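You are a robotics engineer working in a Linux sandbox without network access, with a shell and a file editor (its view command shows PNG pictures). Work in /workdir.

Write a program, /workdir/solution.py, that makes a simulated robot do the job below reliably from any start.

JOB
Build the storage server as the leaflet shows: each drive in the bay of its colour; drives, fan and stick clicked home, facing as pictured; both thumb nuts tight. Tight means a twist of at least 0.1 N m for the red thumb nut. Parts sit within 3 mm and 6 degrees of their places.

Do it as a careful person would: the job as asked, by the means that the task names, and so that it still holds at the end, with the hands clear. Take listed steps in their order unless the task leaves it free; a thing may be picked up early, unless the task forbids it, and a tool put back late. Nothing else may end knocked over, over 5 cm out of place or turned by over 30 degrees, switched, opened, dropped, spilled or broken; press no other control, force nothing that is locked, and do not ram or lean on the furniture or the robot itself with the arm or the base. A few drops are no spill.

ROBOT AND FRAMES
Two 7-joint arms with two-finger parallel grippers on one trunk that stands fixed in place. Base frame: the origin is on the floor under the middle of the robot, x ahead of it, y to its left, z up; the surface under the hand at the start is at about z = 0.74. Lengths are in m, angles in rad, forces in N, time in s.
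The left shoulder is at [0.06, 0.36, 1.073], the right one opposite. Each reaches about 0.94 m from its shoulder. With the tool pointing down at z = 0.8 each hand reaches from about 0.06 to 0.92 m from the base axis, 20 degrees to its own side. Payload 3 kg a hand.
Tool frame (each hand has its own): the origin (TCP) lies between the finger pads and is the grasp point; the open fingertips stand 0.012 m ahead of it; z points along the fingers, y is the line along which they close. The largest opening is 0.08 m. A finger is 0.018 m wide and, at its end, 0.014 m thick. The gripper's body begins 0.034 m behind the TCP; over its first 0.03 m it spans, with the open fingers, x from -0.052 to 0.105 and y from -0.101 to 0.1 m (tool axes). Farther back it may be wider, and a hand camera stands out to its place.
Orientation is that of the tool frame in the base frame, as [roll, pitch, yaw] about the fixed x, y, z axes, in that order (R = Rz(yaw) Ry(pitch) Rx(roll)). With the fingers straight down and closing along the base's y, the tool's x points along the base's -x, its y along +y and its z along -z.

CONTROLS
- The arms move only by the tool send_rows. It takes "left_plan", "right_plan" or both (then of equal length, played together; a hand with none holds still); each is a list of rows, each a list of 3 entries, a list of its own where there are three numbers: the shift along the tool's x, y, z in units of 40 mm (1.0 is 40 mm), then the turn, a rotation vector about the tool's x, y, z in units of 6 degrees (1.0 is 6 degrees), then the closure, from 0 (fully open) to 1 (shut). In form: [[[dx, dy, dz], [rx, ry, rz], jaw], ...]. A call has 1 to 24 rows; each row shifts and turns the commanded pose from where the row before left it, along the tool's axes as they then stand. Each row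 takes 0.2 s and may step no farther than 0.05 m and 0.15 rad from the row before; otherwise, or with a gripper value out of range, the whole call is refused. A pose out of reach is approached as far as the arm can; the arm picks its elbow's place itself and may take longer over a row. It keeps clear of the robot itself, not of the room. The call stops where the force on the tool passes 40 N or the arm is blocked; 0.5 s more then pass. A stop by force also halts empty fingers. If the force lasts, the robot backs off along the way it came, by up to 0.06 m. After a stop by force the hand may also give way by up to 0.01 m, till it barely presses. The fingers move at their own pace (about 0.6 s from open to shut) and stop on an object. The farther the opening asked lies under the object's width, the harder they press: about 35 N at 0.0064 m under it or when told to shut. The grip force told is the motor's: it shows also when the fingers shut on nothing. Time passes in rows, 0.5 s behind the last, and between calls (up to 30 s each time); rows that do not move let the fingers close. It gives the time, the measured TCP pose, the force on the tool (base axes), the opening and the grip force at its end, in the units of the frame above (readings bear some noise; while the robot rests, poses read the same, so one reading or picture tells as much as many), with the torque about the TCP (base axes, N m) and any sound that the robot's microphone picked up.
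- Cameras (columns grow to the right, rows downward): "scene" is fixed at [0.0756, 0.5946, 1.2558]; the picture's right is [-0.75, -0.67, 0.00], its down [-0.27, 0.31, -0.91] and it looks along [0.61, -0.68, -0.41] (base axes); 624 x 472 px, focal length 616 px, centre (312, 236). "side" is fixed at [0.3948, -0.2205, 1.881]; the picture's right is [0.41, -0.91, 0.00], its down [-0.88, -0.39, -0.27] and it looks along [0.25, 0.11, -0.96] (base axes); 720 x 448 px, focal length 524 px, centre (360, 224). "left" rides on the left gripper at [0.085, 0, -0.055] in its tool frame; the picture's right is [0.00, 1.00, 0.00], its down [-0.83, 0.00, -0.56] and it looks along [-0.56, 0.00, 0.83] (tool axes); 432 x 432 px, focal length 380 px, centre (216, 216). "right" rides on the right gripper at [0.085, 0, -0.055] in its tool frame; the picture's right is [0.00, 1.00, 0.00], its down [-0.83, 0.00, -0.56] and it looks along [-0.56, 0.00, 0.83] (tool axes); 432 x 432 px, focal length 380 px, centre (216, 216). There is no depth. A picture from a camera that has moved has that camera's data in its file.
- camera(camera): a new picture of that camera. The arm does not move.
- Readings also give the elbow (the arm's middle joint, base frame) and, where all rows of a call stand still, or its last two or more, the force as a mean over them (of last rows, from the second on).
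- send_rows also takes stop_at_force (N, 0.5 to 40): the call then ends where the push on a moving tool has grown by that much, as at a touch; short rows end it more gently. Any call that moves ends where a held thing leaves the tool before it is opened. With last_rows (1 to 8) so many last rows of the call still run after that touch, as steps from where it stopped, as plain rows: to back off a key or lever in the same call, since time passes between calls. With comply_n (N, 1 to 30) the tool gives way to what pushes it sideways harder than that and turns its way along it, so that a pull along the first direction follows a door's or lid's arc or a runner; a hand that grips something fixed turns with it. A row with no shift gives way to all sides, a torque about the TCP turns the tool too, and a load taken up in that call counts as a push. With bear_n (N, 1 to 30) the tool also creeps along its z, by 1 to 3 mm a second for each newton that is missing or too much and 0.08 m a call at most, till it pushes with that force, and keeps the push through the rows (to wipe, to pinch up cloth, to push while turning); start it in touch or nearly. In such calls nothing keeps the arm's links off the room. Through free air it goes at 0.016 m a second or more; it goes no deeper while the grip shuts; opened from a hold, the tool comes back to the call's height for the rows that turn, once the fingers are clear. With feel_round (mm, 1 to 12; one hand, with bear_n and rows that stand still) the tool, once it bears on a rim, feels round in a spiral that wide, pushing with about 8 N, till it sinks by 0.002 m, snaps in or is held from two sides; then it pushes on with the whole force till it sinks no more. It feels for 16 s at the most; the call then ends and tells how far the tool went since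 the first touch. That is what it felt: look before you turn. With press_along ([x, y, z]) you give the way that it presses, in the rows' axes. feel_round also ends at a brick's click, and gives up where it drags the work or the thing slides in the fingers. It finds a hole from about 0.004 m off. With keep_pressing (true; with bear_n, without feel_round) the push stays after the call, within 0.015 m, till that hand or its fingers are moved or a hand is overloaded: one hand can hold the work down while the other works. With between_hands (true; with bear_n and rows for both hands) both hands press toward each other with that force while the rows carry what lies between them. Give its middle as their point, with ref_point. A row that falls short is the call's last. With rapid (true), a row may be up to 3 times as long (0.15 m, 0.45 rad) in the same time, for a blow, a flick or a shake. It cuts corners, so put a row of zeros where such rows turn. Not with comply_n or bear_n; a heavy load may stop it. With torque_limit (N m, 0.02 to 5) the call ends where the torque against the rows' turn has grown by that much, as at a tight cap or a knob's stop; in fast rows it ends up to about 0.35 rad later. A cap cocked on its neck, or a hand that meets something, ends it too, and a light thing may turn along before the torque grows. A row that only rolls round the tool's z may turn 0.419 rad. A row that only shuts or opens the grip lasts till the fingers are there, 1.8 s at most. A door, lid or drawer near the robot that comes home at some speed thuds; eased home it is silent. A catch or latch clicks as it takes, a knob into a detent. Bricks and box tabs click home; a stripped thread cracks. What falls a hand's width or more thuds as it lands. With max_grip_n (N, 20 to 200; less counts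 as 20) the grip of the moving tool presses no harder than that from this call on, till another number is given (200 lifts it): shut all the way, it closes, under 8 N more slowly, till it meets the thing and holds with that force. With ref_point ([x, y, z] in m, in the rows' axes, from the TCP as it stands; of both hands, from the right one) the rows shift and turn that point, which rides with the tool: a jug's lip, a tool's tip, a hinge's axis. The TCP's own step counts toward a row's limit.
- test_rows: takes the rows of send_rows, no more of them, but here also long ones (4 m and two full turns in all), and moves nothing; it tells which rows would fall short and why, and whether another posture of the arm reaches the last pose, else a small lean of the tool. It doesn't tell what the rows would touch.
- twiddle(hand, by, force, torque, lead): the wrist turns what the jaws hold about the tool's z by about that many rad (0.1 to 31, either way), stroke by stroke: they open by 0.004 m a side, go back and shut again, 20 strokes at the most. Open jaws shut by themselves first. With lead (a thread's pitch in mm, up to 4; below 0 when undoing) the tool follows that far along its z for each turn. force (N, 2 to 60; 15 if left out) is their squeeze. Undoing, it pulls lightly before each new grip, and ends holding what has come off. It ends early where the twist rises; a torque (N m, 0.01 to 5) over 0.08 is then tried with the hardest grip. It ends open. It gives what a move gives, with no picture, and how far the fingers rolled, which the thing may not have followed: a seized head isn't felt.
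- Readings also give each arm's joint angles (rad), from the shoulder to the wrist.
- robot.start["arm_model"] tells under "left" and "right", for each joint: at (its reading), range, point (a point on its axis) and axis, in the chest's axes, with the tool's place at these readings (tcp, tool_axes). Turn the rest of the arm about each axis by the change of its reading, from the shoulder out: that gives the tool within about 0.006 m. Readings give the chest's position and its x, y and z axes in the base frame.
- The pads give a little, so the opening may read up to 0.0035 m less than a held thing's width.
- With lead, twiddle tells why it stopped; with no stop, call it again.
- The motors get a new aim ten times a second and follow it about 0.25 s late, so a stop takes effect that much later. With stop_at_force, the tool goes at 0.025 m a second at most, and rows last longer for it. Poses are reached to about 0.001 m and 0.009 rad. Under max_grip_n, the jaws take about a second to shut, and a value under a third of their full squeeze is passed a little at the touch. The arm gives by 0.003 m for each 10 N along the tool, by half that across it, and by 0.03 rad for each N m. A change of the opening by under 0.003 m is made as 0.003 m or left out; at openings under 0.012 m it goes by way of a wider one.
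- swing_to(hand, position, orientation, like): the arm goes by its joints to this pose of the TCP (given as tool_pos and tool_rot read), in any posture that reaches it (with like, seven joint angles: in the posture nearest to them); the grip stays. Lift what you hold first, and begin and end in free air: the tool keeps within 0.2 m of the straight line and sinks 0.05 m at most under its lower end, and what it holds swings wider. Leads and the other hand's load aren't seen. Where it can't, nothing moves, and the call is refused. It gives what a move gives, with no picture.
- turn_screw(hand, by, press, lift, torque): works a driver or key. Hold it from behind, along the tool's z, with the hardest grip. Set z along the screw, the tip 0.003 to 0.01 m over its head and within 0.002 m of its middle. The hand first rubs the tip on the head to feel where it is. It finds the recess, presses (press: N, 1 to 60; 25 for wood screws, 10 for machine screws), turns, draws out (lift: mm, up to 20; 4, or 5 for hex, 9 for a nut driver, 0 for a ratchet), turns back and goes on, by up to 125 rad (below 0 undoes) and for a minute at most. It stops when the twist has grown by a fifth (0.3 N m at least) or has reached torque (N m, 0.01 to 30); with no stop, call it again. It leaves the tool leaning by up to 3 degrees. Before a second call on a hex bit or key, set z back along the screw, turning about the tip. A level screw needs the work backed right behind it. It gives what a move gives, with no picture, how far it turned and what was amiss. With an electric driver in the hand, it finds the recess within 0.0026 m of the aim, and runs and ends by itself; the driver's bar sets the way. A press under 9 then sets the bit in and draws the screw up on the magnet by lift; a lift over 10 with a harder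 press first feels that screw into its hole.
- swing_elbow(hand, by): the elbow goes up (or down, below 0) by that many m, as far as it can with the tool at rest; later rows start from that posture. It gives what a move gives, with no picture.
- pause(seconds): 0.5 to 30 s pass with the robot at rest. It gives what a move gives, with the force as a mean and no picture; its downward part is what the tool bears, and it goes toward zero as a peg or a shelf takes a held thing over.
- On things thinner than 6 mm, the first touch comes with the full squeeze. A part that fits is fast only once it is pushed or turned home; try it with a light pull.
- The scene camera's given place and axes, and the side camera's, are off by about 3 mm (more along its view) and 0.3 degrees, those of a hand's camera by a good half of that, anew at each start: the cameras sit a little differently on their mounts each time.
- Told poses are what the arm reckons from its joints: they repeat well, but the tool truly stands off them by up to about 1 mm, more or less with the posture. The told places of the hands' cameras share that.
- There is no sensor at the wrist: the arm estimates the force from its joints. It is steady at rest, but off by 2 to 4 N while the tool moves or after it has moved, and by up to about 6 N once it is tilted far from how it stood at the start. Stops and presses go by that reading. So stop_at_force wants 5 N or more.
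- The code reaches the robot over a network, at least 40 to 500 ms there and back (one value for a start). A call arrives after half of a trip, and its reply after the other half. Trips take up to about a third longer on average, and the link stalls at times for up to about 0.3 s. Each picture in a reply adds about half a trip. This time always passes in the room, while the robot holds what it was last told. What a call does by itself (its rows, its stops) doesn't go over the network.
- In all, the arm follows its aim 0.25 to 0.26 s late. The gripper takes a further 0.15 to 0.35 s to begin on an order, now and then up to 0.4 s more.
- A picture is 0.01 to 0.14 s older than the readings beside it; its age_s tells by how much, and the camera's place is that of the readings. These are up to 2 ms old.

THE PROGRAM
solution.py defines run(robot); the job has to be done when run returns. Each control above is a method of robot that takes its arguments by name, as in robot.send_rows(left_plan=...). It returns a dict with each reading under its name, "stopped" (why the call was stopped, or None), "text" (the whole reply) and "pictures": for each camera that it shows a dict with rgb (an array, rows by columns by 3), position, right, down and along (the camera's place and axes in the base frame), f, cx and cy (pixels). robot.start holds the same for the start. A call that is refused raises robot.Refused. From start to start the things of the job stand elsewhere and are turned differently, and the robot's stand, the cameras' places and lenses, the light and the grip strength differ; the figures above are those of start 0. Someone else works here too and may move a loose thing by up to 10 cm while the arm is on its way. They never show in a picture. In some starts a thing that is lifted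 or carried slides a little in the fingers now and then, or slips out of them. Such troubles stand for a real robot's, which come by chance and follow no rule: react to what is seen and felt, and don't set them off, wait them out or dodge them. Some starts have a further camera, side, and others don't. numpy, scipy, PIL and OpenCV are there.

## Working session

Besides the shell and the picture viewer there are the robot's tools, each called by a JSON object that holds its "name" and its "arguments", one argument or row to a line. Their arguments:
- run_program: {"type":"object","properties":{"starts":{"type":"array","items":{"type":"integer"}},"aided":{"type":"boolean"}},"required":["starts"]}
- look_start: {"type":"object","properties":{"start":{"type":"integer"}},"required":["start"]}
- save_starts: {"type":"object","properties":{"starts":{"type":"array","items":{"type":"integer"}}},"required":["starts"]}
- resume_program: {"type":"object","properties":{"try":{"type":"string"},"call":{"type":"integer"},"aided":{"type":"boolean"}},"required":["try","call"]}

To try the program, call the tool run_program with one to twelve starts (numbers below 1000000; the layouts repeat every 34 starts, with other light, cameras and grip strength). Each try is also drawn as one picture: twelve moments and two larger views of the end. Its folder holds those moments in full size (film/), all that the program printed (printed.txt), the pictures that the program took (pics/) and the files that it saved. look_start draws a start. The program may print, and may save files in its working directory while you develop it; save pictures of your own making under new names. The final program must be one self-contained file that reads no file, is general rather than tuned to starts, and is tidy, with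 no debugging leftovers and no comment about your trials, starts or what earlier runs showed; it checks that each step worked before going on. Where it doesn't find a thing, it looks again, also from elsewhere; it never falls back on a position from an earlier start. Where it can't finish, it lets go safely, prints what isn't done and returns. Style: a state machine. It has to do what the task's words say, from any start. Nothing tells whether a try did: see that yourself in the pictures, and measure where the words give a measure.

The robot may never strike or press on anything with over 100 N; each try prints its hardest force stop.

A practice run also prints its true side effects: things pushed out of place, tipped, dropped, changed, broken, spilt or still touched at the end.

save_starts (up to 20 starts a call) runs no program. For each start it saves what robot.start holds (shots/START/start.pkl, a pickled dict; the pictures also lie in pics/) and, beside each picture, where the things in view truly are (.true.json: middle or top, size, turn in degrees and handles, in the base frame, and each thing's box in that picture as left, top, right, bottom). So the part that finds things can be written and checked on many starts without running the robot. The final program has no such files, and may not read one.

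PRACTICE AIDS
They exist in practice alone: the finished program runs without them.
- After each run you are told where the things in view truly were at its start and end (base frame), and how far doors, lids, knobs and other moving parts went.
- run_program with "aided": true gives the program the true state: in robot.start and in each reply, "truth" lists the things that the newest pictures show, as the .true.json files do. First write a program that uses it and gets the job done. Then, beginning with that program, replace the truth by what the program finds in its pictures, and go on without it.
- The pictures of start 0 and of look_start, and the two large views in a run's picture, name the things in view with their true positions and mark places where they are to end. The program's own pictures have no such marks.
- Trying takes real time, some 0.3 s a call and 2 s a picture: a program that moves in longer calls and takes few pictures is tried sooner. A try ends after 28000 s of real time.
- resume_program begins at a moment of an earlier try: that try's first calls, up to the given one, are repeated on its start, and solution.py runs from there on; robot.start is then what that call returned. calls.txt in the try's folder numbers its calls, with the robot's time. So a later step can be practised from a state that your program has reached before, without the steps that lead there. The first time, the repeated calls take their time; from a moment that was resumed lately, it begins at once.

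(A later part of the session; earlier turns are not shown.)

```bash
cd /workdir && cat src/f_plan.py
```

```text
# ---------------------------------------------------------------- planning

SAFE_Z = BENCH_Z + 0.175
LIFT = 12 * MM
Hold = namedtuple("Hold", "cost arm grip")
Route = namedtuple("Route", "cost poses")
Carry = namedtuple("Carry", "cost first second meeting goal final", defaults=[False])


def above(pose, boxes, height=SAFE_Z):
    """The pose, lifted until the boxes that ride with it are above this height."""
    return raised(pose, max(height - lowest(boxes.at(pose)), 0))


def joining(arm, corners):
    """Poses that lead the arm from corner to corner."""
    return [pose for a, b in zip(corners, corners[1:]) if max(apart(a, b)) > 1e-4
            for pose in arm.chain.between(a, b, 0.03)]


def held(thing):
    """The hold that a hand has on the thing."""
    return Hold(0.0, thing.carrier, Grip(inverse(thing.local), thing.carrier.width))


def cheapest(choices):
    return sorted(choices, key=lambda choice: choice.cost)


def grid(xs, ys):
    return np.stack([*np.meshgrid(xs, ys, indexing="ij"), np.zeros((len(xs), len(ys)))], -1)


def relief(boxes, points, side):
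    """The heights of the boxes' tops (side 1) or undersides (side -1) over a grid on the floor."""
    eye = points.mean((0, 1)) + 200 * side * UP
    return eye[2] * (1 - boxes.hit(eye, points.reshape(-1, 3) - eye)).reshape(points.shape[:2])


def cheapest_walk(points, tolls, first, last):
    """The cheapest walk from cell to cell through a stack of grids, as its cost and the points on it."""
    steps = np.array([step for step in itertools.product((0, 1), (-1, 0, 1), (-1, 0, 1)) if any(step)])
    shape, points, tolls = tolls.shape, points.reshape(tolls.size, -1), tolls.ravel()
    neighbours = np.argwhere(np.ones(shape))[:, None] + steps
    inside = ((neighbours >= 0) & (neighbours < shape)).all(2)
    i, j = np.nonzero(inside)[0], np.ravel_multi_index(neighbours[inside].T, shape)
    lengths = np.linalg.norm(points[i] - points[j], axis=1) + 0.1 * MM
    first, last = (np.ravel_multi_index(cell, shape) for cell in (first, last))
    costs, before = dijkstra(csr_matrix((lengths * (tolls[i] + tolls[j]), (i, j))),
                             indices=first, return_predecessors=True)
    walk = [last]
    while walk[-1] != first:
        walk.append(before[walk[-1]])
    return costs[last], points[walk[::-1]]


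class Planner:
    """Chooses hands, grips, places and paths that are in reach and touch nothing."""

    def __init__(self, world):
        self.world = world
        self.meetings = {}

    def riding(self, arm):
        """Boxes round the hand and its load, in the tool frame."""
        load = self.world.load(arm)
        return Boxes.joined([arm.hand(), *([load.shape.solid.at(load.local)] if load else [])])

    def room(self, arm, poses):
        """The least gap that the arm leaves on its way through these poses; below 0 if it can't go there."""
        joints, strain = arm.chain.solve(poses)
        if not np.isfinite(strain).all():
            return -1.0
        world, riding = self.world, self.riding(arm)
        obstacles = Boxes.joined([world.solids(world.load(arm)), world.other(arm).body()])
        return min(Boxes.joined([riding.at(pose), links]).gap(obstacles)
                   for pose, links in zip(poses, arm.chain.links(joints)))

    def route(self, arm, goal):
        """Poses that lead to the goal over the tops of the things, if there is a way."""
        riding, routes = self.riding(arm), []
        for height, pull in ((0, 0), (0.04, 0), (0.04, 0.08), (0.12, 0.08), (0.12, 0.2)):
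            ends = [above(end, riding, SAFE_Z + height) for end in (arm.pose, goal)]
            ends = [shift(*pull * unit((arm.chain.points[0] - end[:3, 3]) * [1, 1, 0])) @ end for end in ends]
            poses = joining(arm, [arm.pose, *ends, goal]) or [goal]
            routes.append((self.room(arm, poses), poses))
            if routes[-1][0] > 15 * MM:
                break
        gap, poses = max(routes, key=lambda route: route[0])
        return poses if gap > 3 * MM else None

    def clearances(self, thing, hold, xs, ys, turns):
        """For each turn of the tool, the heights over a grid at which hand and thing clear all, even if it slid."""
        offsets, load = np.arange(-50, 51) * 5 * MM, thing.shape.solid.at(inverse(hold.grip.pose))
        load = load.grown(0.06 * np.linalg.norm(load.corners(), axis=2).max() - 2 * MM)
        wide = grid(*(np.arange(axis[0] + offsets[0], axis[-1] + offsets[-1] + MM, 5 * MM) for axis in (xs, ys)))
        tops = np.maximum(relief(self.world.solids(thing).grown(4 * MM), wide, 1), BENCH_Z)
        windows = np.lib.stride_tricks.sliding_window_view(tops, (len(offsets),) * 2)[::2, ::2]
        for pose in turns:
            sunk = load.at(raised(pose, -0.15 * np.ptp(load.at(pose).corners()[..., 2])))
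            wrist = Boxes(place(pose, WRIST), np.eye(3), [0.11, 0.11, 0.05])
            riding = Boxes.joined([hold.arm.hand(hold.grip.width).at(pose), wrist, load.at(pose), sunk])
            undersides = relief(riding.grown(7 * MM), grid(offsets, offsets), -1)
            yield (windows[..., undersides < 0.2] - undersides[undersides < 0.2]).max(2)

    def low_route(self, thing, hold, start, goal):
        """The way from over the start to over the goal on which a fall would do the least harm.

        It is low, in reach and far from the bench's edge."""
        chain, scale = hold.arm.chain, np.repeat([1, 0.12], 3)
        a, b = chain.span(start, goal)
        turns = np.linspace(a, b, int(chain.turning(start, goal) / 0.3) + 2) * (scale < 1)
        away = np.rint((a - b)[:2] / 0.01).astype(int)
        corner = np.minimum(away, 0) - 15
        xs, ys = (b[k] + 0.01 * (corner[k] + np.arange(abs(away[k]) + 31)) for k in (0, 1))
        cells = grid(xs, ys)
        points = np.concatenate([cells, 0 * cells], 2) + turns[:, None, None]
        fine_turns = map(chain.merge, np.linspace(turns[0], turns[-1], 2 * len(turns) - 1))
        heights = np.array(list(self.clearances(thing, hold, xs, ys, fine_turns)))
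        points[..., 2] = maximum_filter1d(heights, 3, axis=0)[::2]
        ends = (0, *away - corner), (len(turns) - 1, *-corner)
        for layer, i, j in ends:
            points[layer, i, j, 2] = points[layer, i - 1:i + 2, j - 1:j + 2, 2].min()
        falls = points[..., 2] - points[..., 2].min() + 0.02
        scatter = 0.01 + 0.3 * thing.shape.solid.half.max() + 0.25 * falls
        to_edge = place(inverse(self.world.bench.pose), cells)[..., 1]
        to_limit = 0.84 - np.linalg.norm((cells - chain.points[0])[..., :2], axis=2)
        tolls = 1.5 * falls + np.exp(-np.maximum(to_edge, 0) / scatter) + np.exp(-to_limit / 0.03)
        cost, walk = cheapest_walk(points * scale, tolls, *ends)
        walk[0, :2], walk[-1, 2] = a[:2], max(walk[-1, 2], b[2])
        walk = np.r_[walk, walk[-1:]]
        rising = np.maximum.accumulate(np.r_[a[2], walk[:, 2]])[1:]
        falling = np.maximum.accumulate(np.r_[b[2], walk[::-1, 2]])[:0:-1]
        heights = np.minimum(rising, falling)
        walk = np.repeat(walk, 2, axis=0)[1:-1]
        walk[:, 2] = np.repeat(np.maximum(heights[1:], heights[:-1]), 2)
        lengths = np.r_[0, np.cumsum(np.linalg.norm(np.diff(walk, axis=0), axis=1))]
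        marks = np.linspace(0, lengths[-1], int(lengths[-1] / 0.012) + 2)
        rows = np.transpose([np.interp(marks, lengths, column) for column in walk.T]) / scale
        return Route(cost, [chain.merge(row) for row in rows])

    def holds(self, thing, pose, holds, keep_out=Boxes(), gone=()):
        """Those holds that work on the thing at this pose, coming from above, with their costs added."""
        obstacles, usable = Boxes.joined([self.world.solids(thing, *gone), keep_out]), []
        for arm in self.world.arms:
            own = [hold for hold in holds if hold.arm is arm and (pose @ hold.grip.approach)[2, 2] < -0.6]
            if not own:
                continue
            tools, ups = [pose @ hold.grip.approach for hold in own], [hold.grip.way_out(pose) for hold in own]
            over = SAFE_Z - lowest(thing.shape.solid.at(pose))
            joints, strains = arm.chain.solve(tools + [raised(tool, over, up) for tool, up in zip(tools, ups)])
            wrists = arm.chain.wrist_gaps(joints[:len(own)], obstacles)
            strains = strains.reshape(2, -1).max(0) + 4 * np.exp(-wrists / 0.012)
            for hold, tool, up, wrist, strain in zip(own, tools, ups, wrists, strains):
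                if np.isfinite(strain) and wrist > 0:
                    hand = arm.hand(hold.grip.release).at(tool)
                    way = Boxes.joined(hand.at(shift(*out * up)) for out in (0, 0.02, 0.045, 0.07, 0.1, 0.13))
                    gap = way.gap(obstacles)
                    if gap > (-1.5 if thing.fallen else 0.5) * MM:
                        cost = hold.cost + strain + np.exp(-gap / (4 * MM)) + 3 * max(-tool[2, 0], 0)
                        usable.append(hold._replace(cost=cost))
        return cheapest(usable)

    def every_hold(self, grips):
        return [Hold(grip.cost, arm, grip) for arm in self.world.arms for grip in grips]

    def grasps(self, thing, pose=None, keep_out=Boxes()):
        """The holds by which the thing can be taken where it is, or at this pose."""
        return self.holds(thing, thing.pose if pose is None else pose,
                          self.every_hold(thing.grips + thing.rescues * thing.fallen), keep_out)

    def meeting(self, giver, taker):
        """A pose of a thing in the air at which one hand can take it from the other, if there is one."""
        a, b = giver.grip.pose, taker.grip.pose
        if not -0.9 < a[:3, 2] @ b[:3, 2] < 0.7:
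            return None
        taking = Boxes.joined(taker.arm.hand(taker.grip.width + 12 * MM).at(b @ shift(z=-back))
                              for back in (0, 0.03, 0.06))
        if taking.gap(giver.arm.hand(giver.grip.release).at(a)) < 4 * MM:
            return None
        down, across = unit(a[:3, 2] + b[:3, 2]), unit(a[:3, 2] - b[:3, 2]) * giver.arm.chain.sign
        level = frame(rotation=[np.cross(down, across), across, -down]) @ shift(*-(a[:3, 3] + b[:3, 3]) / 2)
        poses = [shift(x, 0, SAFE_Z + 0.13) @ turn(z=yaw * DEG) @ turn(y=pitch * DEG) @ level
                 for x in (0.5, 0.59, 0.68) for yaw in (0, 25, -25) for pitch in (0, -20, 20)]
        (joints_a, strain_a), (joints_b, strain_b) = (hold.arm.chain.solve([pose @ hold.grip.pose for pose in poses])
                                                      for hold in (giver, taker))
        strain = strain_a + strain_b + 4 * np.maximum(0.6 - np.minimum(joints_a, joints_b)[:, 5], 0)
        best = np.argmin(strain + 10 * (strain > 1.5) - 3 * np.array(poses)[:, 0, 3])
        if strain[best] < 1.5:
            if giver.arm.chain.links(joints_a[[best]])[0].gap(taker.arm.chain.links(joints_b[[best]])[0]) > 0.03:
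                return poses[best]
        return None

    def ends(self, thing, goals, holds, step=None):
        """Those holds that work at one of the goals, each with its goal.

        To tuck a thing in, the elbow needs some bend to spare."""
        holds = [hold for hold in holds
                 if not hold.grip.snug and not hold.grip.roll and (not step or step.fits(hold.grip))]
        return [(hold, goal) for goal in goals for hold in self.holds(thing, goal, holds)
                if not (step and step.mouth) or hold.arm.chain.solve([goal @ hold.grip.pose])[0][0, 3] > 1.1]

    def handover(self, thing, givers, ends):
        """The cheapest carry from one of the givers to one of the ends by way of the other hand."""
        pairs = [Carry(giver.cost + taker.cost + 1, giver, taker, None, goal)
                 for giver in givers for taker, goal in ends if giver.arm is not taker.arm]
        for carry in cheapest(pairs):
            key = carry.first.arm, carry.first.grip, carry.second.grip
            if key not in self.meetings:
                self.meetings[key] = self.meeting(carry.first, carry.second)
            if self.meetings[key] is not None:
                return carry._replace(meeting=self.meetings[key])
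        return None

    def direct(self, thing, starts, goals, step=None):
        """The cheapest carry from one of these holds to one of the goals in the same grip."""
        aligned = {Grip(start.grip.pose, start.grip.width): start for start in starts}
        ends = self.ends(thing, goals, [start._replace(grip=grip) for grip, start in aligned.items()], step)
        carries = [Carry(hold.cost + 0.3 * hold.arm.chain.turning(thing.pose @ hold.grip.pose, goal @ hold.grip.pose),
                         aligned[hold.grip], None, None, goal) for hold, goal in ends]
        return next(iter(cheapest(carries)), None)

    def best_carry(self, thing, starts, goals, step, keep_out):
        """The best way to a goal, or else to a free place on the bench from which the thing can go on, if any."""
        every = self.every_hold(thing.grips)
        if all(start.grip.snug for start in starts):
            return self.unwedging(thing, starts, every)
        starts = [start for start in starts if not start.grip.snug]
        ends = self.ends(thing, goals, every, step)

        def finish(holds):
            return self.direct(thing, holds, goals, step) or self.handover(thing, holds, ends)

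        carry = goals and finish(starts)
        if carry:
            return carry._replace(final=True)
        if thing in self.world.nuts:
            upright = any(start.grip.pose[2, 2] < -0.75 for start in starts) or thing.pose[2, 2] > 0.9
            return (self.parking if upright else self.righting)(thing, starts, keep_out)
        on_other_edges = [thing.upright @ spin for spin in thing.alike if spin[2, 2] < 0.5]
        stances = [[thing.upright], on_other_edges] if thing.stands else []
        if thing.fallen:
            stances.append([rest @ spin for rest in thing.rests if rest[2, 2] < 0.5 for spin in thing.alike[:2]])
        for rests, passed in itertools.product(stances, (False, True)):
            carries = []
            for spot in itertools.islice(self.free_spots(thing, keep_out), 24):
                for yaw, rest in itertools.product(FACING + np.arange(4) * np.pi / 2, rests):
                    pose = shift(*spot[:2]) @ turn(z=yaw) @ rest
                    if passed:
                        there = self.handover(thing, starts, self.ends(thing, [pose], every))
                    else:
                        there = self.direct(thing, starts, [pose])
                    onward = there and self.grasps(thing, pose, keep_out.grown(0.02))
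                    onward = onward and (finish(onward) if goals else onward[0])
                    if onward:
                        carries.append(there._replace(cost=there.cost + onward.cost))
                if len(carries) > 5:
                    break
            if carries:
                return cheapest(carries)[0]
        return self.righting(thing, starts, keep_out) if thing.poise and thing.fallen else None

    def parking(self, nut, starts, keep_out):
        """Carries a nut, low if it can, to a place from which it can be taken straight up when its turn comes."""
        starts = [start for start in starts if start.grip.pose[2, 2] < -0.6][:6]
        straight, carries = [hold for hold in self.every_hold(nut.grips) if hold.grip.straight], []
        for spot in itertools.islice(self.free_spots(nut, keep_out), 30):
            pose = shift(*spot[:2]) @ nut.upright
            onward = self.holds(nut, pose, straight, keep_out.grown(0.02), self.world.before_nuts)
            carry = onward and self.direct(nut, starts, [pose @ spin for spin in ANY_TURN[::2]])
            if carry:
                route = self.low_route(nut, carry.first,
                                       *(raised(end @ carry.first.grip.pose, LIFT) for end in (nut.pose, carry.goal)))
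                unreachable = not np.isfinite(carry.first.arm.chain.solve(route.poses)[1]).all()
                carries.append(carry._replace(cost=carry.cost + onward[0].cost + 25 * route.cost + 20 * unreachable))
            if len(carries) > 5:
                break
        return next(iter(cheapest(carries)), None)

    def righting(self, thing, starts, keep_out):
        """Sets a thing down in a free place, with the hand leaning so that it tips the best way, or else the least."""
        trials = [(start, turn(y=tilt * DEG) @ DOWN @ inverse(start.grip.pose))
                  for start in starts for tilt in (-27, -15, 0, 15, 27, 45, 51)]
        poise = thing.poise or (lambda pose: np.abs(pose[2, :3]).max())
        spots = list(itertools.islice(self.free_spots(thing, keep_out), 5))
        for start, pose in sorted(trials, key=lambda trial: 0.01 * trial[0].cost - poise(trial[1]))[:40]:
            hand = start.arm.hand(start.grip.release).at(pose @ start.grip.pose)
            bottom = min(lowest(thing.shape.solid.at(pose)), lowest(hand) - MM)
            pose = shift(*-thing.shape.middle(pose)[:2, 3], BENCH_Z - bottom) @ pose
            for spot in spots:
                goals = [shift(*spot[:2]) @ turn(z=yaw * DEG) @ pose for yaw in range(0, 360, 30)]
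                carry = self.direct(thing, [start], goals)
                if carry:
                    return carry
        return None

    def unwedging(self, thing, starts, holds):
        """A snug grip can't let go by itself: the other hand takes the thing out with a deep grip, best on its top."""
        deep = [hold._replace(cost=hold.cost + hold.grip.pose[2, 2]) for hold in holds
                if not hold.grip.snug and not thing.shape.solid.clear_of(hold.grip.pose)]
        return self.handover(thing, starts, [(hold, None) for hold in deep])

    def haul(self, thing, workable):
        """A hold with the shut fingertips on the thing's top, and a free shift.

        The shift is the shortest to where the thing can be taken, or else the most promising."""
        world, solid = self.world, thing.solid
        if not thing.fallen and thing not in (world.fan, world.lid, *world.nuts):
            return None
        x, y = thing.shape.middle(thing.pose)[:2, 3]
        top = inverse(thing.pose) @ shift(x, y, relief(solid, grid([x], [y]), 1).item())
        tips = [Grip(top @ turn(z=yaw * DEG) @ turn(y=tilt * DEG) @ shift(-9 * MM * np.sign(tilt), 0, FINGERTIP) @ DOWN,
                     0, abs(tilt) / 40, along_fingers=True)
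                for yaw in range(0, 360, 20) for tilt in (-24, -12, 0, 12, 22, 32, 42, 50)]
        tips = self.holds(thing, thing.pose, self.every_hold(tips))
        if not tips:
            return None
        obstacles, solid = world.solids(thing, world.bench), solid.at(shift(z=0 if square(thing.pose) else 0.012))
        taller, options = solid.at(shift(z=0.01)), []
        for distance, angle in itertools.product(np.arange(0.04, 0.25, 0.04), np.arange(0, 360, 30) * DEG):
            way = distance * np.array([np.cos(angle), np.sin(angle), 0])
            goal = shift(*way) @ thing.pose
            swept = Boxes.joined(solid.at(shift(*way * part)) for part in np.linspace(0.2, 1, 9))
            edge = place(inverse(world.bench.pose), solid.at(shift(*way)).corners())
            on_bench = edge[..., 1].min() > 0 and np.abs(edge[..., 0]).max() < BENCH_HALF_WIDTH * MM
            if on_bench and swept.gap(obstacles) > min(solid.gap(obstacles) - 2 * MM, 8 * MM):
                holds = self.holds(thing, goal, self.holds(thing, shift(*way / 2) @ thing.pose, tips))
                if holds and workable(self.grasps(thing, goal)):
                    return holds[0], way
                room = min(taller.at(shift(*way)).gap(obstacles), 0.05) - max(goal[0, 3] - 0.72, 0)
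                options += [(room - 0.05 * distance, hold, way) for hold in holds[:1]]
        return max(options, key=lambda option: option[0])[1:] if options and thing.fallen else None

    def stranded(self, server):
        """The loose nuts that no hand could well reach past the finished server."""
        server, gone = server.grown(0.02), self.world.before_nuts
        return [nut for nut in self.world.nuts
                if nut.carrier is None and not self.holds(nut, nut.pose, self.every_hold(nut.grips), server, gone)]

    def free_spots(self, thing, keep_out):
        """Places on the bench with room round them, the near and roomy ones first."""
        world = self.world
        rests = thing.rests if thing.fallen else [thing.upright]
        radius = max(np.linalg.norm(thing.shape.solid.at(rest).corners()[..., :2], axis=2).max() for rest in rests)
        margin = min(radius, 0.03)
        width = BENCH_HALF_WIDTH * MM - radius - 0.03
        cells = itertools.product(np.arange(-width, width, 0.02), np.arange(radius + margin, 0.36, 0.02), [2 * MM])
        spots = place(world.bench.pose, list(cells))
        room = Boxes.joined([world.solids(thing, world.bench), keep_out.grown(0.02)]).distance(spots) - radius
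        spots, room = spots[room > margin / 2], room[room > margin / 2]
        way = np.linalg.norm(spots - thing.pose[:3, 3], axis=1)
        far = np.maximum(spots[:, 0] - 0.72, 0)
        near_edge = np.maximum(0.1 - place(inverse(world.bench.pose), spots)[:, 1], 0)
        cramped = far + near_edge + np.maximum(0.06 - keep_out.distance(spots) / 2, 0)
        spots = spots[np.argsort(way - 4 * np.minimum(room, 2 * margin) + 2 * far + 8 * thing.fallen * cramped)]
        while len(spots):
            yield spots[0]
            spots = spots[np.linalg.norm(spots - spots[0], axis=1) > 0.06]

    def stand(self):
        """Where the chassis is worked on: facing the robot, at the bench's near edge, midway between the racks."""
        world = self.world
        racks = [place(inverse(world.bench.pose), rack.solid.corners()) for rack in (world.rack, world.panel_rack)]
        ends = np.sort([[corners[..., 0].min(), corners[..., 0].max()] for corners in racks], axis=None)
        return world.bench.pose @ shift(ends[1:3].mean(), 0.105)

    def slide_paths(self):
        """Ways to slide the chassis to its stand, as poses."""
        start, stand = self.world.chassis.pose, self.stand()
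        a, b = np.r_[start[:2, 3], heading(start)], np.r_[stand[:2, 3], 0]
        short = wrapped(heading(stand) - a[2])
        for angle in [short] + [short - np.sign(short) * 2 * np.pi] * int(abs(short) > 2.5):
            b[2] = a[2] + angle
            spots = [a[:2]] + [b[:2] + (x, y) for x in (0, 0.03, 0.06, 0.09) for y in (0, -0.015, 0.015)]
            for corners in [[a, b]] + [[a, np.r_[spot, a[2]], np.r_[spot, b[2]], b] for spot in spots]:
                steps = [step for p, q in zip(corners, corners[1:])
                         for step in np.linspace(p, q, int(np.linalg.norm((q - p) * [1, 1, 0.15]) / 0.008) + 2)[1:]]
                yield [start] + [shift(x, y, start[2, 3]) @ turn(z=yaw) for x, y, yaw in steps]

    def slide_path(self):
        """The way with the least in it: its poses, the loose things to move aside, and the room it sweeps."""
        world, ways = self.world, []
        for poses in self.slide_paths():
            swept = Boxes.joined(CHASSIS_BASE.at(pose) for pose in poses)
            blockers, cost = [], 0.002 * len(poses)
            for thing in world.known([world.bench, world.chassis]):
                gap = swept.gap(thing.solid)
                crowded = thing in (world.fan, *world.nuts) and CHASSIS_BASE.at(poses[-1]).gap(thing.solid) < 0.025
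                grazed = gap < min(8 * MM, CHASSIS_BASE.at(poses[0]).gap(thing.solid) - 2 * MM)
                if thing.carrier is None and (crowded or grazed):
                    blockers.append(thing)
                    cost += 1 if thing in world.nuts else 3 if thing in (world.fan, world.lid) else 100
                cost += 0.2 * np.exp(-max(gap, 0) / 0.01)
            ways.append((cost, poses, blockers, swept))
        cost, *way = min(ways, key=lambda way: way[0])
        if cost > 100:
            raise Trouble("the chassis has no free way to its stand")
        return way

    def slide_hold(self, poses):
        """The hold that takes the chassis farthest along its way, and the poses that far."""
        chassis, tries = self.world.chassis, []
        obstacles = self.world.solids(chassis)
        for hold in self.holds(chassis, poses[0], self.every_hold(chassis.grips)):
            chain, hand = hold.arm.chain, hold.arm.hand(FULL_OPENING)
            tools = [pose @ hold.grip.pose for pose in poses]
            strain = chain.solve(tools)[1]
            strain[1:][np.abs(np.diff([chain.split(tool)[5] for tool in tools])) > 1] = np.inf
            free = (effort < 1.6 and hand.at(tool).gap(obstacles) > 4 * MM for effort, tool in zip(strain, tools))
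            count = len(list(itertools.takewhile(bool, free)))
            if count > 1:
                tries.append((-min(count, 8) if hold.grip.width < 0.01 else -count,
                              hold.cost + strain[:count].max(), hold))
        if not tries:
            raise Trouble("the chassis is out of reach")
        count, _, hold = min(tries, key=lambda entry: (entry[2].grip.width < 0.01, *entry[:2]))
        return hold, poses[:-count]

    def entry(self, thing, goal):
        """How far over the goal the thing is still clear of everything."""
        obstacles = self.world.solids(thing)
        lifts = np.arange(0, 0.18, 2 * MM)
        clear = (lift for lift in lifts if thing.shape.solid.at(raised(goal, lift)).gap(obstacles) > 4 * MM)
        return next(clear, lifts[-1])
```

```bash
cd /workdir && cat src/e_world.py
```

```text
# ---------------------------------------------------------------- how the things lie and are held

def loose(width):
    """The least opening that frees a thing of this width."""
    return min(max(width + 4 * MM, 13 * MM), FULL_OPENING)


class Grip:
    """The tool's pose in a thing's frame, with the width between the jaws.

    To reach farther the hand may come rolled; the thing then swings into line as it is lifted.
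    To get into a corner it may come and go along its fingers."""

    def __init__(self, pose, width, cost=0.0, roll=0.0, along_fingers=False):
        self.pose, self.width, self.cost, self.roll, self.along_fingers = pose, width, cost, roll, along_fingers
        self.approach = pose @ turn(x=roll)
        self.snug = width > FULL_OPENING - MM
        self.straight = pose[2, 2] < -np.cos(4 * DEG)
        self.release = loose(width + 0.03 * abs(roll)) if width else 0.0

    def way_out(self, pose):
        """The way up from a thing in this pose: along the fingers, or the steepest one along the gripped faces."""
        _, closing, fingers = (pose @ self.pose)[:3, :3].T
        return -fingers if self.along_fingers else unit(UP - closing[2] * closing)


def pinches(points, closing, approach, width, tilts, cost=0.0, rolls=(0,)):
    """Grips at points in mm. They close along one direction and come along another, tilted about the first."""
    grips = []
    for point, tilt, roll, sign in itertools.product(points, tilts, rolls, (1, -1)):
        y = sign * np.array(closing, float)
        z = place(turn(*np.multiply(closing, tilt * DEG)), approach)
        grips.append(Grip(frame(np.multiply(point, MM), np.transpose([np.cross(y, z), y, z])),
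                          width * MM, cost + abs(tilt) / 40, roll * DEG))
    return grips


def rim_pinches(closing, half, heights, inset, width):
    """Grips on the faces of an upright plate, all round its rim."""
    along, (low, high) = np.cross(UP, closing), heights
    sides = [(side * along, [side * (half - inset) * along + z * UP for z in np.linspace(low + 10, high - 10, 4)])
             for side in (1, -1)]
    ends = [(way, [side * (half - 10) * along + z * UP for side in (-1, 0, 1)])
            for way, z in ((UP, high - inset), (-UP, low + inset))]
    return [grip for outward, points in sides + ends for grip in pinches(points, closing, -outward, width, TILTS, 1)]


def flat_pinches(width, thickness, heights, tilts=(0, 15, -15, 30, -30)):
    """Grips across a plate that lies on either face, with the fingertips just over what it lies on."""
    grips = []
    for side, z, tilt in itertools.product((1, -1), heights, tilts):
        over = 0.9 - thickness / 2 + 12 * np.cos(tilt * DEG) + 9.3 * abs(np.sin(tilt * DEG))
        grips += pinches([(side * over, 0, z)], Y, -side * X, width, [tilt])
    return grips


def lying(shape, up):
    """The pose at the base's axis in which the thing rests on the bench with this direction of its own upward."""
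    side = np.cross(up, UP)
    tipped = turn(*(side * np.pi / 2 if side.any() else [np.pi * (up[2] < 0), 0, 0]))
    corners = shape.solid.at(tipped).corners().reshape(-1, 3)
    middle = (corners.min(0) + corners.max(0)) / 2
    return shift(-middle[0], -middle[1], BENCH_Z - corners[:, 2].min()) @ tipped


PLATE = 4 * MM
FACING = -90 * DEG
HALF_TURN = [np.eye(4), turn(z=np.pi)]
ANY_TURN = [turn(z=k * 15 * DEG) for k in range(24)]
FAN_TURNS = [shift(z=0.04) @ turn(x=k * np.pi / 2) @ shift(z=-0.04) for k in range(4)]
NUT_FLIP = shift(z=0.015) @ turn(x=np.pi)
TILTS = (0, 15, -15, 30, -30, 45, -45)


class Thing:
    """A thing on the bench. Its pose is kept relative to its carrier: a hand, the chassis or nothing.

    Its rescues are further grips, for when it has fallen.
    A small thing has a poise, which tells how it tips when let go."""

    def __init__(self, name, shape, rests=(), yaws=(), alike=(np.eye(4),), grips=(), rescues=(), turns=(np.eye(4),),
                 presses=(), sure=0.6, stands=True, poise=None):
        self.name, self.shape, self.yaws, self.alike = name, shape, yaws, alike
        self.presses, self.sure, self.stands, self.poise = presses, sure, stands, poise
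        self.rests = [lying(shape, up) for up in rests]
        self.upright = lying(shape, UP)
        self.grips, self.rescues = ([Grip(spin @ grip.pose, grip.width, grip.cost, grip.roll)
                                     for grip in group if self.takes(grip) for spin in turns]
                                    for group in (grips, rescues))
        if poise:
            self.rescues = [Grip(grip.pose, grip.width, grip.cost + 0.5, along_fingers=True)
                            for grip in self.grips + self.rescues]
        self.carrier, self.local, self.play = None, turn(z=FACING), np.zeros(3)
        self.origin = self.seat = None
        self.lost, self.fallen, self.searches = True, False, 0

    def takes(self, grip):
        """Whether the hand is clear of the thing itself in this grip."""
        solid = self.shape.solid.at(inverse(grip.approach))
        return PALM.gap(solid) > 3 * MM and finger_boxes(max(grip.release, grip.width + 4 * MM)).gap(solid) > MM

    @property
    def pose(self):
        return self.local if self.carrier is None else self.carrier.pose @ self.local

    @property
    def solid(self):
        return self.shape.solid.at(self.pose)

    def put(self, pose, carrier=None):
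        self.carrier, self.lost = carrier, False
        self.local = pose if carrier is None else inverse(carrier.pose) @ pose


def make_fixtures():
    quarters = FACING + np.arange(4) * np.pi / 2
    return [Thing("bench", bench_shape(), yaws=FACING + np.arange(-6, 6.1, 0.5) * DEG),
            Thing("leaflet", leaflet_shape(), yaws=FACING + np.arange(-25, 26) * DEG, sure=0.4),
            Thing("rack", rack_shape(), yaws=quarters, sure=0.55),
            Thing("panel rack", panel_rack_shape(), yaws=quarters[:2], alike=HALF_TURN)]


def make_chassis():
    bays = [grip for x in BAYS.values() for z, tilts in ((58, [0]), (60, TILTS[1:3]), (61, TILTS[3:5]))
            for grip in pinches([(x, 0, z)], Y, -UP, 77.2, tilts, abs(x) / 60)]
    chassis = Thing("chassis", chassis_shape(), [UP], grips=bays, sure=0.55)
    chassis.grips += pinches([(FAN_X + 14.4, y, 45) for y in (-28, 28)], X, -UP, 3, TILTS[1:5])
    return chassis


def make_drive(colour):
    across = flat_pinches(70, 15, (22, 40, 62, 86), TILTS) + pinches([(0, 0, 22)], Y, UP, 70, TILTS, 1)
    return Thing(f"{colour} drive", drive_shape(colour), [UP, X, -X, Y, -Y], sure=0.52,
                 grips=pinches([(0, 0, 86)], Y, -UP, 70, TILTS), rescues=across + rim_pinches(X, 35, (10, 100), 8, 15),
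                 presses=pinches([(0, 0, 112)], Y, -UP, 0, TILTS[:5]))


def make_fan():
    edges = [grip for side in (1, -1) for x, tilts in ((10.5, [0]), (12, TILTS[1:3]), (14, TILTS[3:5]))
             for z in (40, 31, 49)[:3 if any(tilts) else 1]
             for grip in pinches([(side * x, 0, z)], Y, -side * X, 80, tilts, abs(z - 40) / 20)]
    deep = pinches([(0, 0, 68)], X, -UP, 25, TILTS[:3]) + pinches([(0, 0, 74)], X, -UP, 25, [0], 0.5)
    shallow = [grip for y in (26, -26) for z, tilts in ((84, [0]), (86, TILTS[1:3]))
               for grip in pinches([(0, y, z)], X, -UP, 25, tilts, 0.3)]
    corners = [grip for side in (1, -1)
               for grip in pinches([(0, side * 38, 78)], X, -UP, 25, (-side * 27, -side * 36, -side * 45), 1.5)]
    return Thing("fan", fan_shape(), [X, UP, -X], alike=FAN_TURNS, sure=0.65,
                 grips=edges + deep + shallow + corners, turns=FAN_TURNS,
                 presses=pinches([(0, 0, 92)], Y, -UP, 0, [0]) + pinches([(0, 0, 95)], X, -UP, 0, TILTS[1:5]))


def make_filter():
    return Thing("dust filter", filter_shape(), [UP, X], alike=HALF_TURN, sure=0.45, stands=False,
                 grips=pinches([(0, 24, 90), (0, -24, 90)], X, -UP, 6, TILTS),
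                 rescues=flat_pinches(80, 6, (20, 40)) + rim_pinches(X, 40, (0, 96), 3, 6),
                 presses=pinches([(0, 0, 108)], X, -UP, 0, [0]) + pinches([(0, 0, 108)], Y, -UP, 0, [0]))


def make_panel():
    return Thing("side panel", panel_shape(), [Y], alike=HALF_TURN, sure=0.3, stands=False,
                 grips=pinches([(72, 0, 94.3), (-72, 0, 94.3)], Y, -UP, 3, TILTS[:5]),
                 presses=pinches([(0, 0, 114)], Y, -UP, 0, [0]))


def make_lid():
    tilts = (*TILTS[:5], 38, -38)
    middle = pinches([(0, 0, 22)], Y, -UP, 16, tilts)
    aside = pinches([(22, 0, 22), (-22, 0, 22)], Y, -UP, 16, tilts, 1)
    rolled = pinches([(x, 0, 26) for x in (-22, 0, 22)], Y, -UP, 16, tilts, 3, rolls=(14, -14))
    return Thing("lid", lid_shape(Shape("grey")), [UP], yaws=np.arange(0, 180, 3) * DEG, alike=HALF_TURN, sure=0.55,
                 grips=middle + aside + rolled)


def make_nut():
    upright = [grip for z, tilt in ((13.5, 0), (15.7, 15), (16.2, 23), (16.7, 30), (16.7, 36))
               for grip in pinches([(0, 0, z)], Y, -UP, 17.6, {tilt, -tilt})]
    slanted = [grip for side in (1, -1) for z, tilts in ((15.7, (45, 63)), (7.5, [90]), (-0.7, (135, 153)))
               for grip in pinches([(side * 7.6, 0, z)], Y, -UP, 17.6, np.multiply(side, tilts), 1.5)]
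    by_its_ends = [grip for side in (1, -1) for grip in pinches([(side * 7.5, 0, 7.5)], UP, -side * X, 15, [0], 3)]
    upside_down = pinches([(0, 0, -0.7)], Y, UP, 17.6, TILTS[:3], 5)
    return Thing("thumb nut", nut_shape(), [UP, X, -UP], alike=ANY_TURN, sure=0.65, poise=nut_poise,
                 grips=upright + slanted, rescues=by_its_ends + upside_down, turns=ANY_TURN[:12])


def nut_poise(pose):
    """Let go in this pose, a nut tips upright (1), onto its side (0), onto its cap (-1) or any way (-2)."""
    up = pose[2, 2]
    return up if up > 0.85 or abs(up) < 0.4 or up < -0.95 else -2


def make_stick():
    flat = [grip for side in (1, -1)
            for grip in pinches([(0, side * 11.6, 35)], X, -UP, 18, (-side * 45, -side * 50), 1)]
    quarter, endwise = turn(z=np.pi / 2), shift(z=0.021) @ turn(x=np.pi / 2)
    lying_grips = [(quarter, 18, 9, 27), (np.eye(4), 9, 18, 27), (quarter @ endwise, 42, 9, 0), (endwise, 42, 18, 0)]
    return Thing("boot stick", stick_shape(), [UP, Y, X], alike=HALF_TURN, sure=0.25, stands=False, poise=stick_poise,
                 grips=pinches([(0, 0, 35)], X, -UP, 18, (0, 15, -15, 33, -33, 45, -45)) + flat,
                 rescues=[Grip(way @ grip.pose, grip.width, grip.cost) for way, width, thickness, z in lying_grips
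                          for grip in flat_pinches(width, thickness, [z], (0, 15, -15, 25, -25, 45, -45))],
                 presses=pinches([(0, 1, 57)], X, -UP, 0, [33]) + pinches([(0, -1, 57)], X, -UP, 0, [-33]))


def stick_poise(pose):
    """Let go in this pose, the stick tips flat (1), stays on its edge (0) or goes any way (-2)."""
    flat = abs(pose[2, 1])
    return flat if abs(pose[2, 2]) < 0.2 and not 0.2 < flat < 0.7 else -2


# ---------------------------------------------------------------- what is known of the bench

FAIR_SHARE = 0.2


class World:
    """Both arms and all things, kept up to date from the hands' cameras."""

    def __init__(self, link):
        self.link = link
        self.arms = [Arm(link, side) for side in SIDES]
        self.bench, self.leaflet, self.rack, self.panel_rack = self.fixtures = make_fixtures()
        self.chassis, self.fan, self.filter = make_chassis(), make_fan(), make_filter()
        self.lid, self.stick = make_lid(), make_stick()
        self.drives = [make_drive(colour) for colour in BAYS]
        self.panels, self.nuts = [make_panel(), make_panel()], [make_nut(), make_nut()]
        self.things = [self.bench, self.leaflet, self.chassis, self.lid, self.panel_rack, *self.drives, self.filter,
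                       self.stick, self.rack, *self.panels, self.fan, *self.nuts]
        self.before_nuts = [*self.drives, self.fan, self.filter, *self.panels, self.lid]
        self.parts = [*self.before_nuts, *self.nuts, self.stick]

    def other(self, arm):
        return self.arms[arm is self.arms[0]]

    def load(self, arm):
        return next((thing for thing in self.things if thing.carrier is arm), None)

    def known(self, without):
        return [thing for thing in self.things if not thing.lost and thing not in without]

    def solids(self, *without):
        return Boxes.joined(thing.solid for thing in self.known(without))

    def opaques(self, *without):
        beyond = [] if self.bench.lost or self.bench in without else [BEYOND_BENCH.at(self.bench.pose)]
        return Boxes.joined(beyond + [thing.shape.opaque.at(thing.pose) for thing in self.known(without)])

    def merge_lid(self):
        """From now on the lid, which hides most of the chassis, is seen as a part of it."""
        self.chassis.shape, self.lid.shape.opaque = server_shape(), Boxes()

    def picture(self, arm):
        picture = self.link.call("camera", camera=arm.side)["pictures"][arm.side]
        arm.exact = camera_pose(picture) @ inverse(CAMERA)
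        if arm.camera_offset is None:
            arm.cast = colour_cast(picture)
            fingers = View(picture, CAMERA, Boxes(), arm.cast)
            spread = [1.5 * MM, 1.5 * MM, 3 * MM] + [0.01 * DEG] * 3
            found, _ = fit(finger_shape(arm.gap), np.eye(4), [fingers], Boxes(), CAMERA, spread)
            arm.camera_offset = shift(*-found[:3, 3])
        blockers = Boxes.joined([finger_boxes(arm.gap).grown(MM).at(arm.pose), self.other(arm).body()])
        return View(picture, arm.pose @ arm.camera_offset @ CAMERA, blockers, arm.cast)

    def guesses(self, thing, views, depths):
        """Groups of poses at which to look for the thing.

        The first is where it is expected. One that slipped may be back where it was taken, or home."""
        home = [self.chassis.pose @ thing.seat] if thing.lost and thing.seat is not None else []
        yield [] if thing.origin is None else [self.supported(thing, thing.origin), *home]
        taken = Boxes.joined([self.solids(thing, *self.fixtures).grown(4 * MM),
                              self.opaques(thing, self.rack, self.panel_rack)])

        def vacant(poses):
            return [pose for pose in poses if taken.clear_of(thing.shape.middle(pose))]

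        if thing in self.panels and not self.panel_rack.lost:
            yield vacant(self.panel_slots())
        levels = [0] + [top - BENCH_Z for _, top in self.plates(thing) if thing.fallen and top > BENCH_Z + 0.01]
        for level, rest in itertools.product(levels, thing.rests if thing.shape.colour != "any" else ()):
            poses = colour_guesses(thing.shape, raised(rest, level), views, taken, depths)
            poses = vacant(self.supported(thing, pose) for pose in poses if abs(self.footing(thing, pose)) < 7 * MM)
            for spin in ANY_TURN[::2] if thing in self.nuts and abs(rest[2, 2]) < 0.5 else ANY_TURN[:1]:
                yield [thing.shape.middle(pose) @ spin @ inverse(thing.shape.middle(pose)) @ pose for pose in poses]
        if len(thing.yaws):
            yield vacant(outline_guesses(thing.shape, thing.yaws, views, depths))

    def panel_slots(self):
        return [self.panel_rack.pose @ shift(0, y * MM, PLATE) for y in PANEL_SLOTS]

    def plates(self, thing):
        """The flat parts on which this thing could lie, each with the height of its top."""
        bases = [base for base in self.known([thing]) if base in (self.rack, self.panel_rack, self.chassis, self.lid)]
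        plates = [base.solid.part(0) for base in bases if thing not in (*self.fixtures, self.chassis)]
        return [(plate, plate.centre[0, 2] + plate.half[0, 2]) for plate in plates]

    def footing(self, thing, pose):
        """How far the thing has to rise to rest on the bench or on the plates under it."""
        corners = thing.shape.solid.at(pose).corners().reshape(-1, 3)
        feet = corners + (corners.mean(0) - corners) * [0.3, 0.3, 0]
        racked = self.rack.lost and thing in (*self.drives, self.filter, self.stick)
        floor = np.full(len(feet), BENCH_Z + PLATE * racked)
        for plate, top in self.plates(thing):
            over = (plate.distance(feet * [1, 1, 0] + plate.centre * UP) == 0) & (feet[:, 2] > top - 7 * MM)
            floor = np.maximum(floor, top * over)
        return (floor - feet[:, 2]).max()

    def supported(self, thing, pose, views=()):
        """The pose, set on what is under it if it is nearly there: along the line of sight, or else upright."""
        if thing is self.bench:
            return shift(*pose[:2, 3], BENCH_Z) @ turn(z=heading(pose))
        rise = self.footing(thing, pose)
        way = unit(views[0].eye - thing.shape.middle(pose)[:3, 3]) if len(views) == 1 else UP
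        resting = abs(rise) < 7 * MM and (square(pose) or not thing.fallen or thing in self.nuts)
        return shift(*rise * way / max(way[2], 0.5)) @ pose if resting else pose

    def locate(self, thing, views):
        """Finds the thing in the pictures, where it was or anywhere else. Returns whether it did.

        The first good match counts, or the best of all for a nut or a thing that has fallen.
        After vain searches a fair one will do."""
        if thing in self.panels and not thing.lost and self.chassis.solid.gap(thing.solid) < 0:
            return True
        thing.origin = thing.origin if thing.lost else thing.pose
        others = self.opaques(thing)
        depths = [view.open_depth(others) for view in views]
        twins = Boxes.joined(twin.solid for twin in self.known([thing]) if twin.name == thing.name)
        pose, fair, mark = None, None, thing.sure * (1 - 0.07 * min(thing.searches, 3) * thing.lost)
        for rank, guesses in enumerate(self.guesses(thing, views, depths)):
            found, merit = best_fit(thing.shape, guesses, views, others, depths, rank == 0, thing.fallen)
            if rank == 0 and thing.searches and not thing.lost and merit > 0.66 * thing.sure:
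                fair = found
            better = merit > mark and twins.clear_of(thing.shape.middle(found))
            if better and (pose is None or thing.fallen or apart(found, pose)[0] < 0.025):
                pose, mark = found, merit + 0.03 * (rank == 0)
            if pose is not None and not thing.fallen and thing not in self.nuts:
                break
        may_lean = pose is None or thing.fallen and not thing.poise
        if may_lean and thing in self.parts and len(views) > (1 if thing.fallen else 4):
            known = [(other.shape, other.pose) for other in self.known([thing])]
            guesses = tumbled_guesses(thing.shape, views, depths, known, others)
            found, merit = best_fit(thing.shape, guesses, views, others, depths, False, True)
            if merit > mark + 0.02 and Boxes.joined([twins, others]).clear_of(thing.shape.middle(found)):
                pose, thing.fallen = found, True
        pose = fair if pose is None else pose
        if pose is None:
            thing.lost, thing.searches = True, thing.searches + 1
            return False
        if thing is not self.chassis:
            pose = self.supported(thing, pose, views)
        if thing in self.panels and not self.panel_rack.lost:
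            self.refine(self.panel_rack, views)
            pose = next((slot for slot in self.panel_slots() if apart(slot, pose)[0] < 0.025), pose)
        if thing is self.fan and abs(pose[2, 0]) < 0.5:
            ends, facing = [pose @ spin for spin in HALF_TURN], thing.pose[:3, 0]
            pose = max(ends, key=lambda end: likeness(thing.shape, end, views, depths) + 0.08 * end[:3, 0] @ facing)
        if thing in self.nuts:
            ends = sorted((pose, pose @ NUT_FLIP), key=lambda end: end[:3, 2] @ thing.pose[:3, 2] < -0.5)
            pose = max(ends, key=lambda end: hole_match(end, views, others))
            pose = pose @ turn(z=heading(inverse(pose) @ thing.pose))
        likes = sorted((pose @ spin for spin in thing.alike), key=lambda like: apart(like, thing.pose)[1])
        thing.put(max(likes, key=lambda like: blade_match(like, views, others)) if thing is self.fan else likes[0])
        return True

    def refine(self, thing, views, distance=1.5 * MM):
        """Corrects a resting thing's pose by a little. Returns the share of its edges that were found."""
        shape = thing.shape
        pose, share = fit(shape, self.supported(thing, thing.pose), views,
                          self.opaques(thing), shape.middle(thing.pose), shape.doubt(distance))
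        if share > FAIR_SHARE:
            thing.put(pose if thing is self.chassis else self.supported(thing, pose, views))
        return share

    def gauge(self, thing, views):
        """Measures how a thing sits in the hand, as it was gripped or slid. Returns the share of its edges found."""
        arm, others = thing.carrier, self.opaques(thing)
        hidden = all(others.hit(view.eye, thing.pose[None, :3, 3] - view.eye)[0] < 1 for view in views)
        if hidden or thing in self.panels:
            return 0.0
        plays = [thing.play, (6 * MM, 6 * MM, 8 * DEG)]
        firm, slid = (fit(thing.shape, thing.pose, views, others, arm.pose,
                          [x, 0.3 * MM, z, 0.3 * DEG, swivel, 0.4 * DEG]) for x, z, swivel in plays)
        pose, share = slid if slid[1] > max(firm[1] + 0.07, thing.sure) else firm
        thing.put(pose, arm)
        thing.play = np.minimum(thing.play, [0.3 * MM, 0.1 * MM, 0.3 * DEG])
        return share
```

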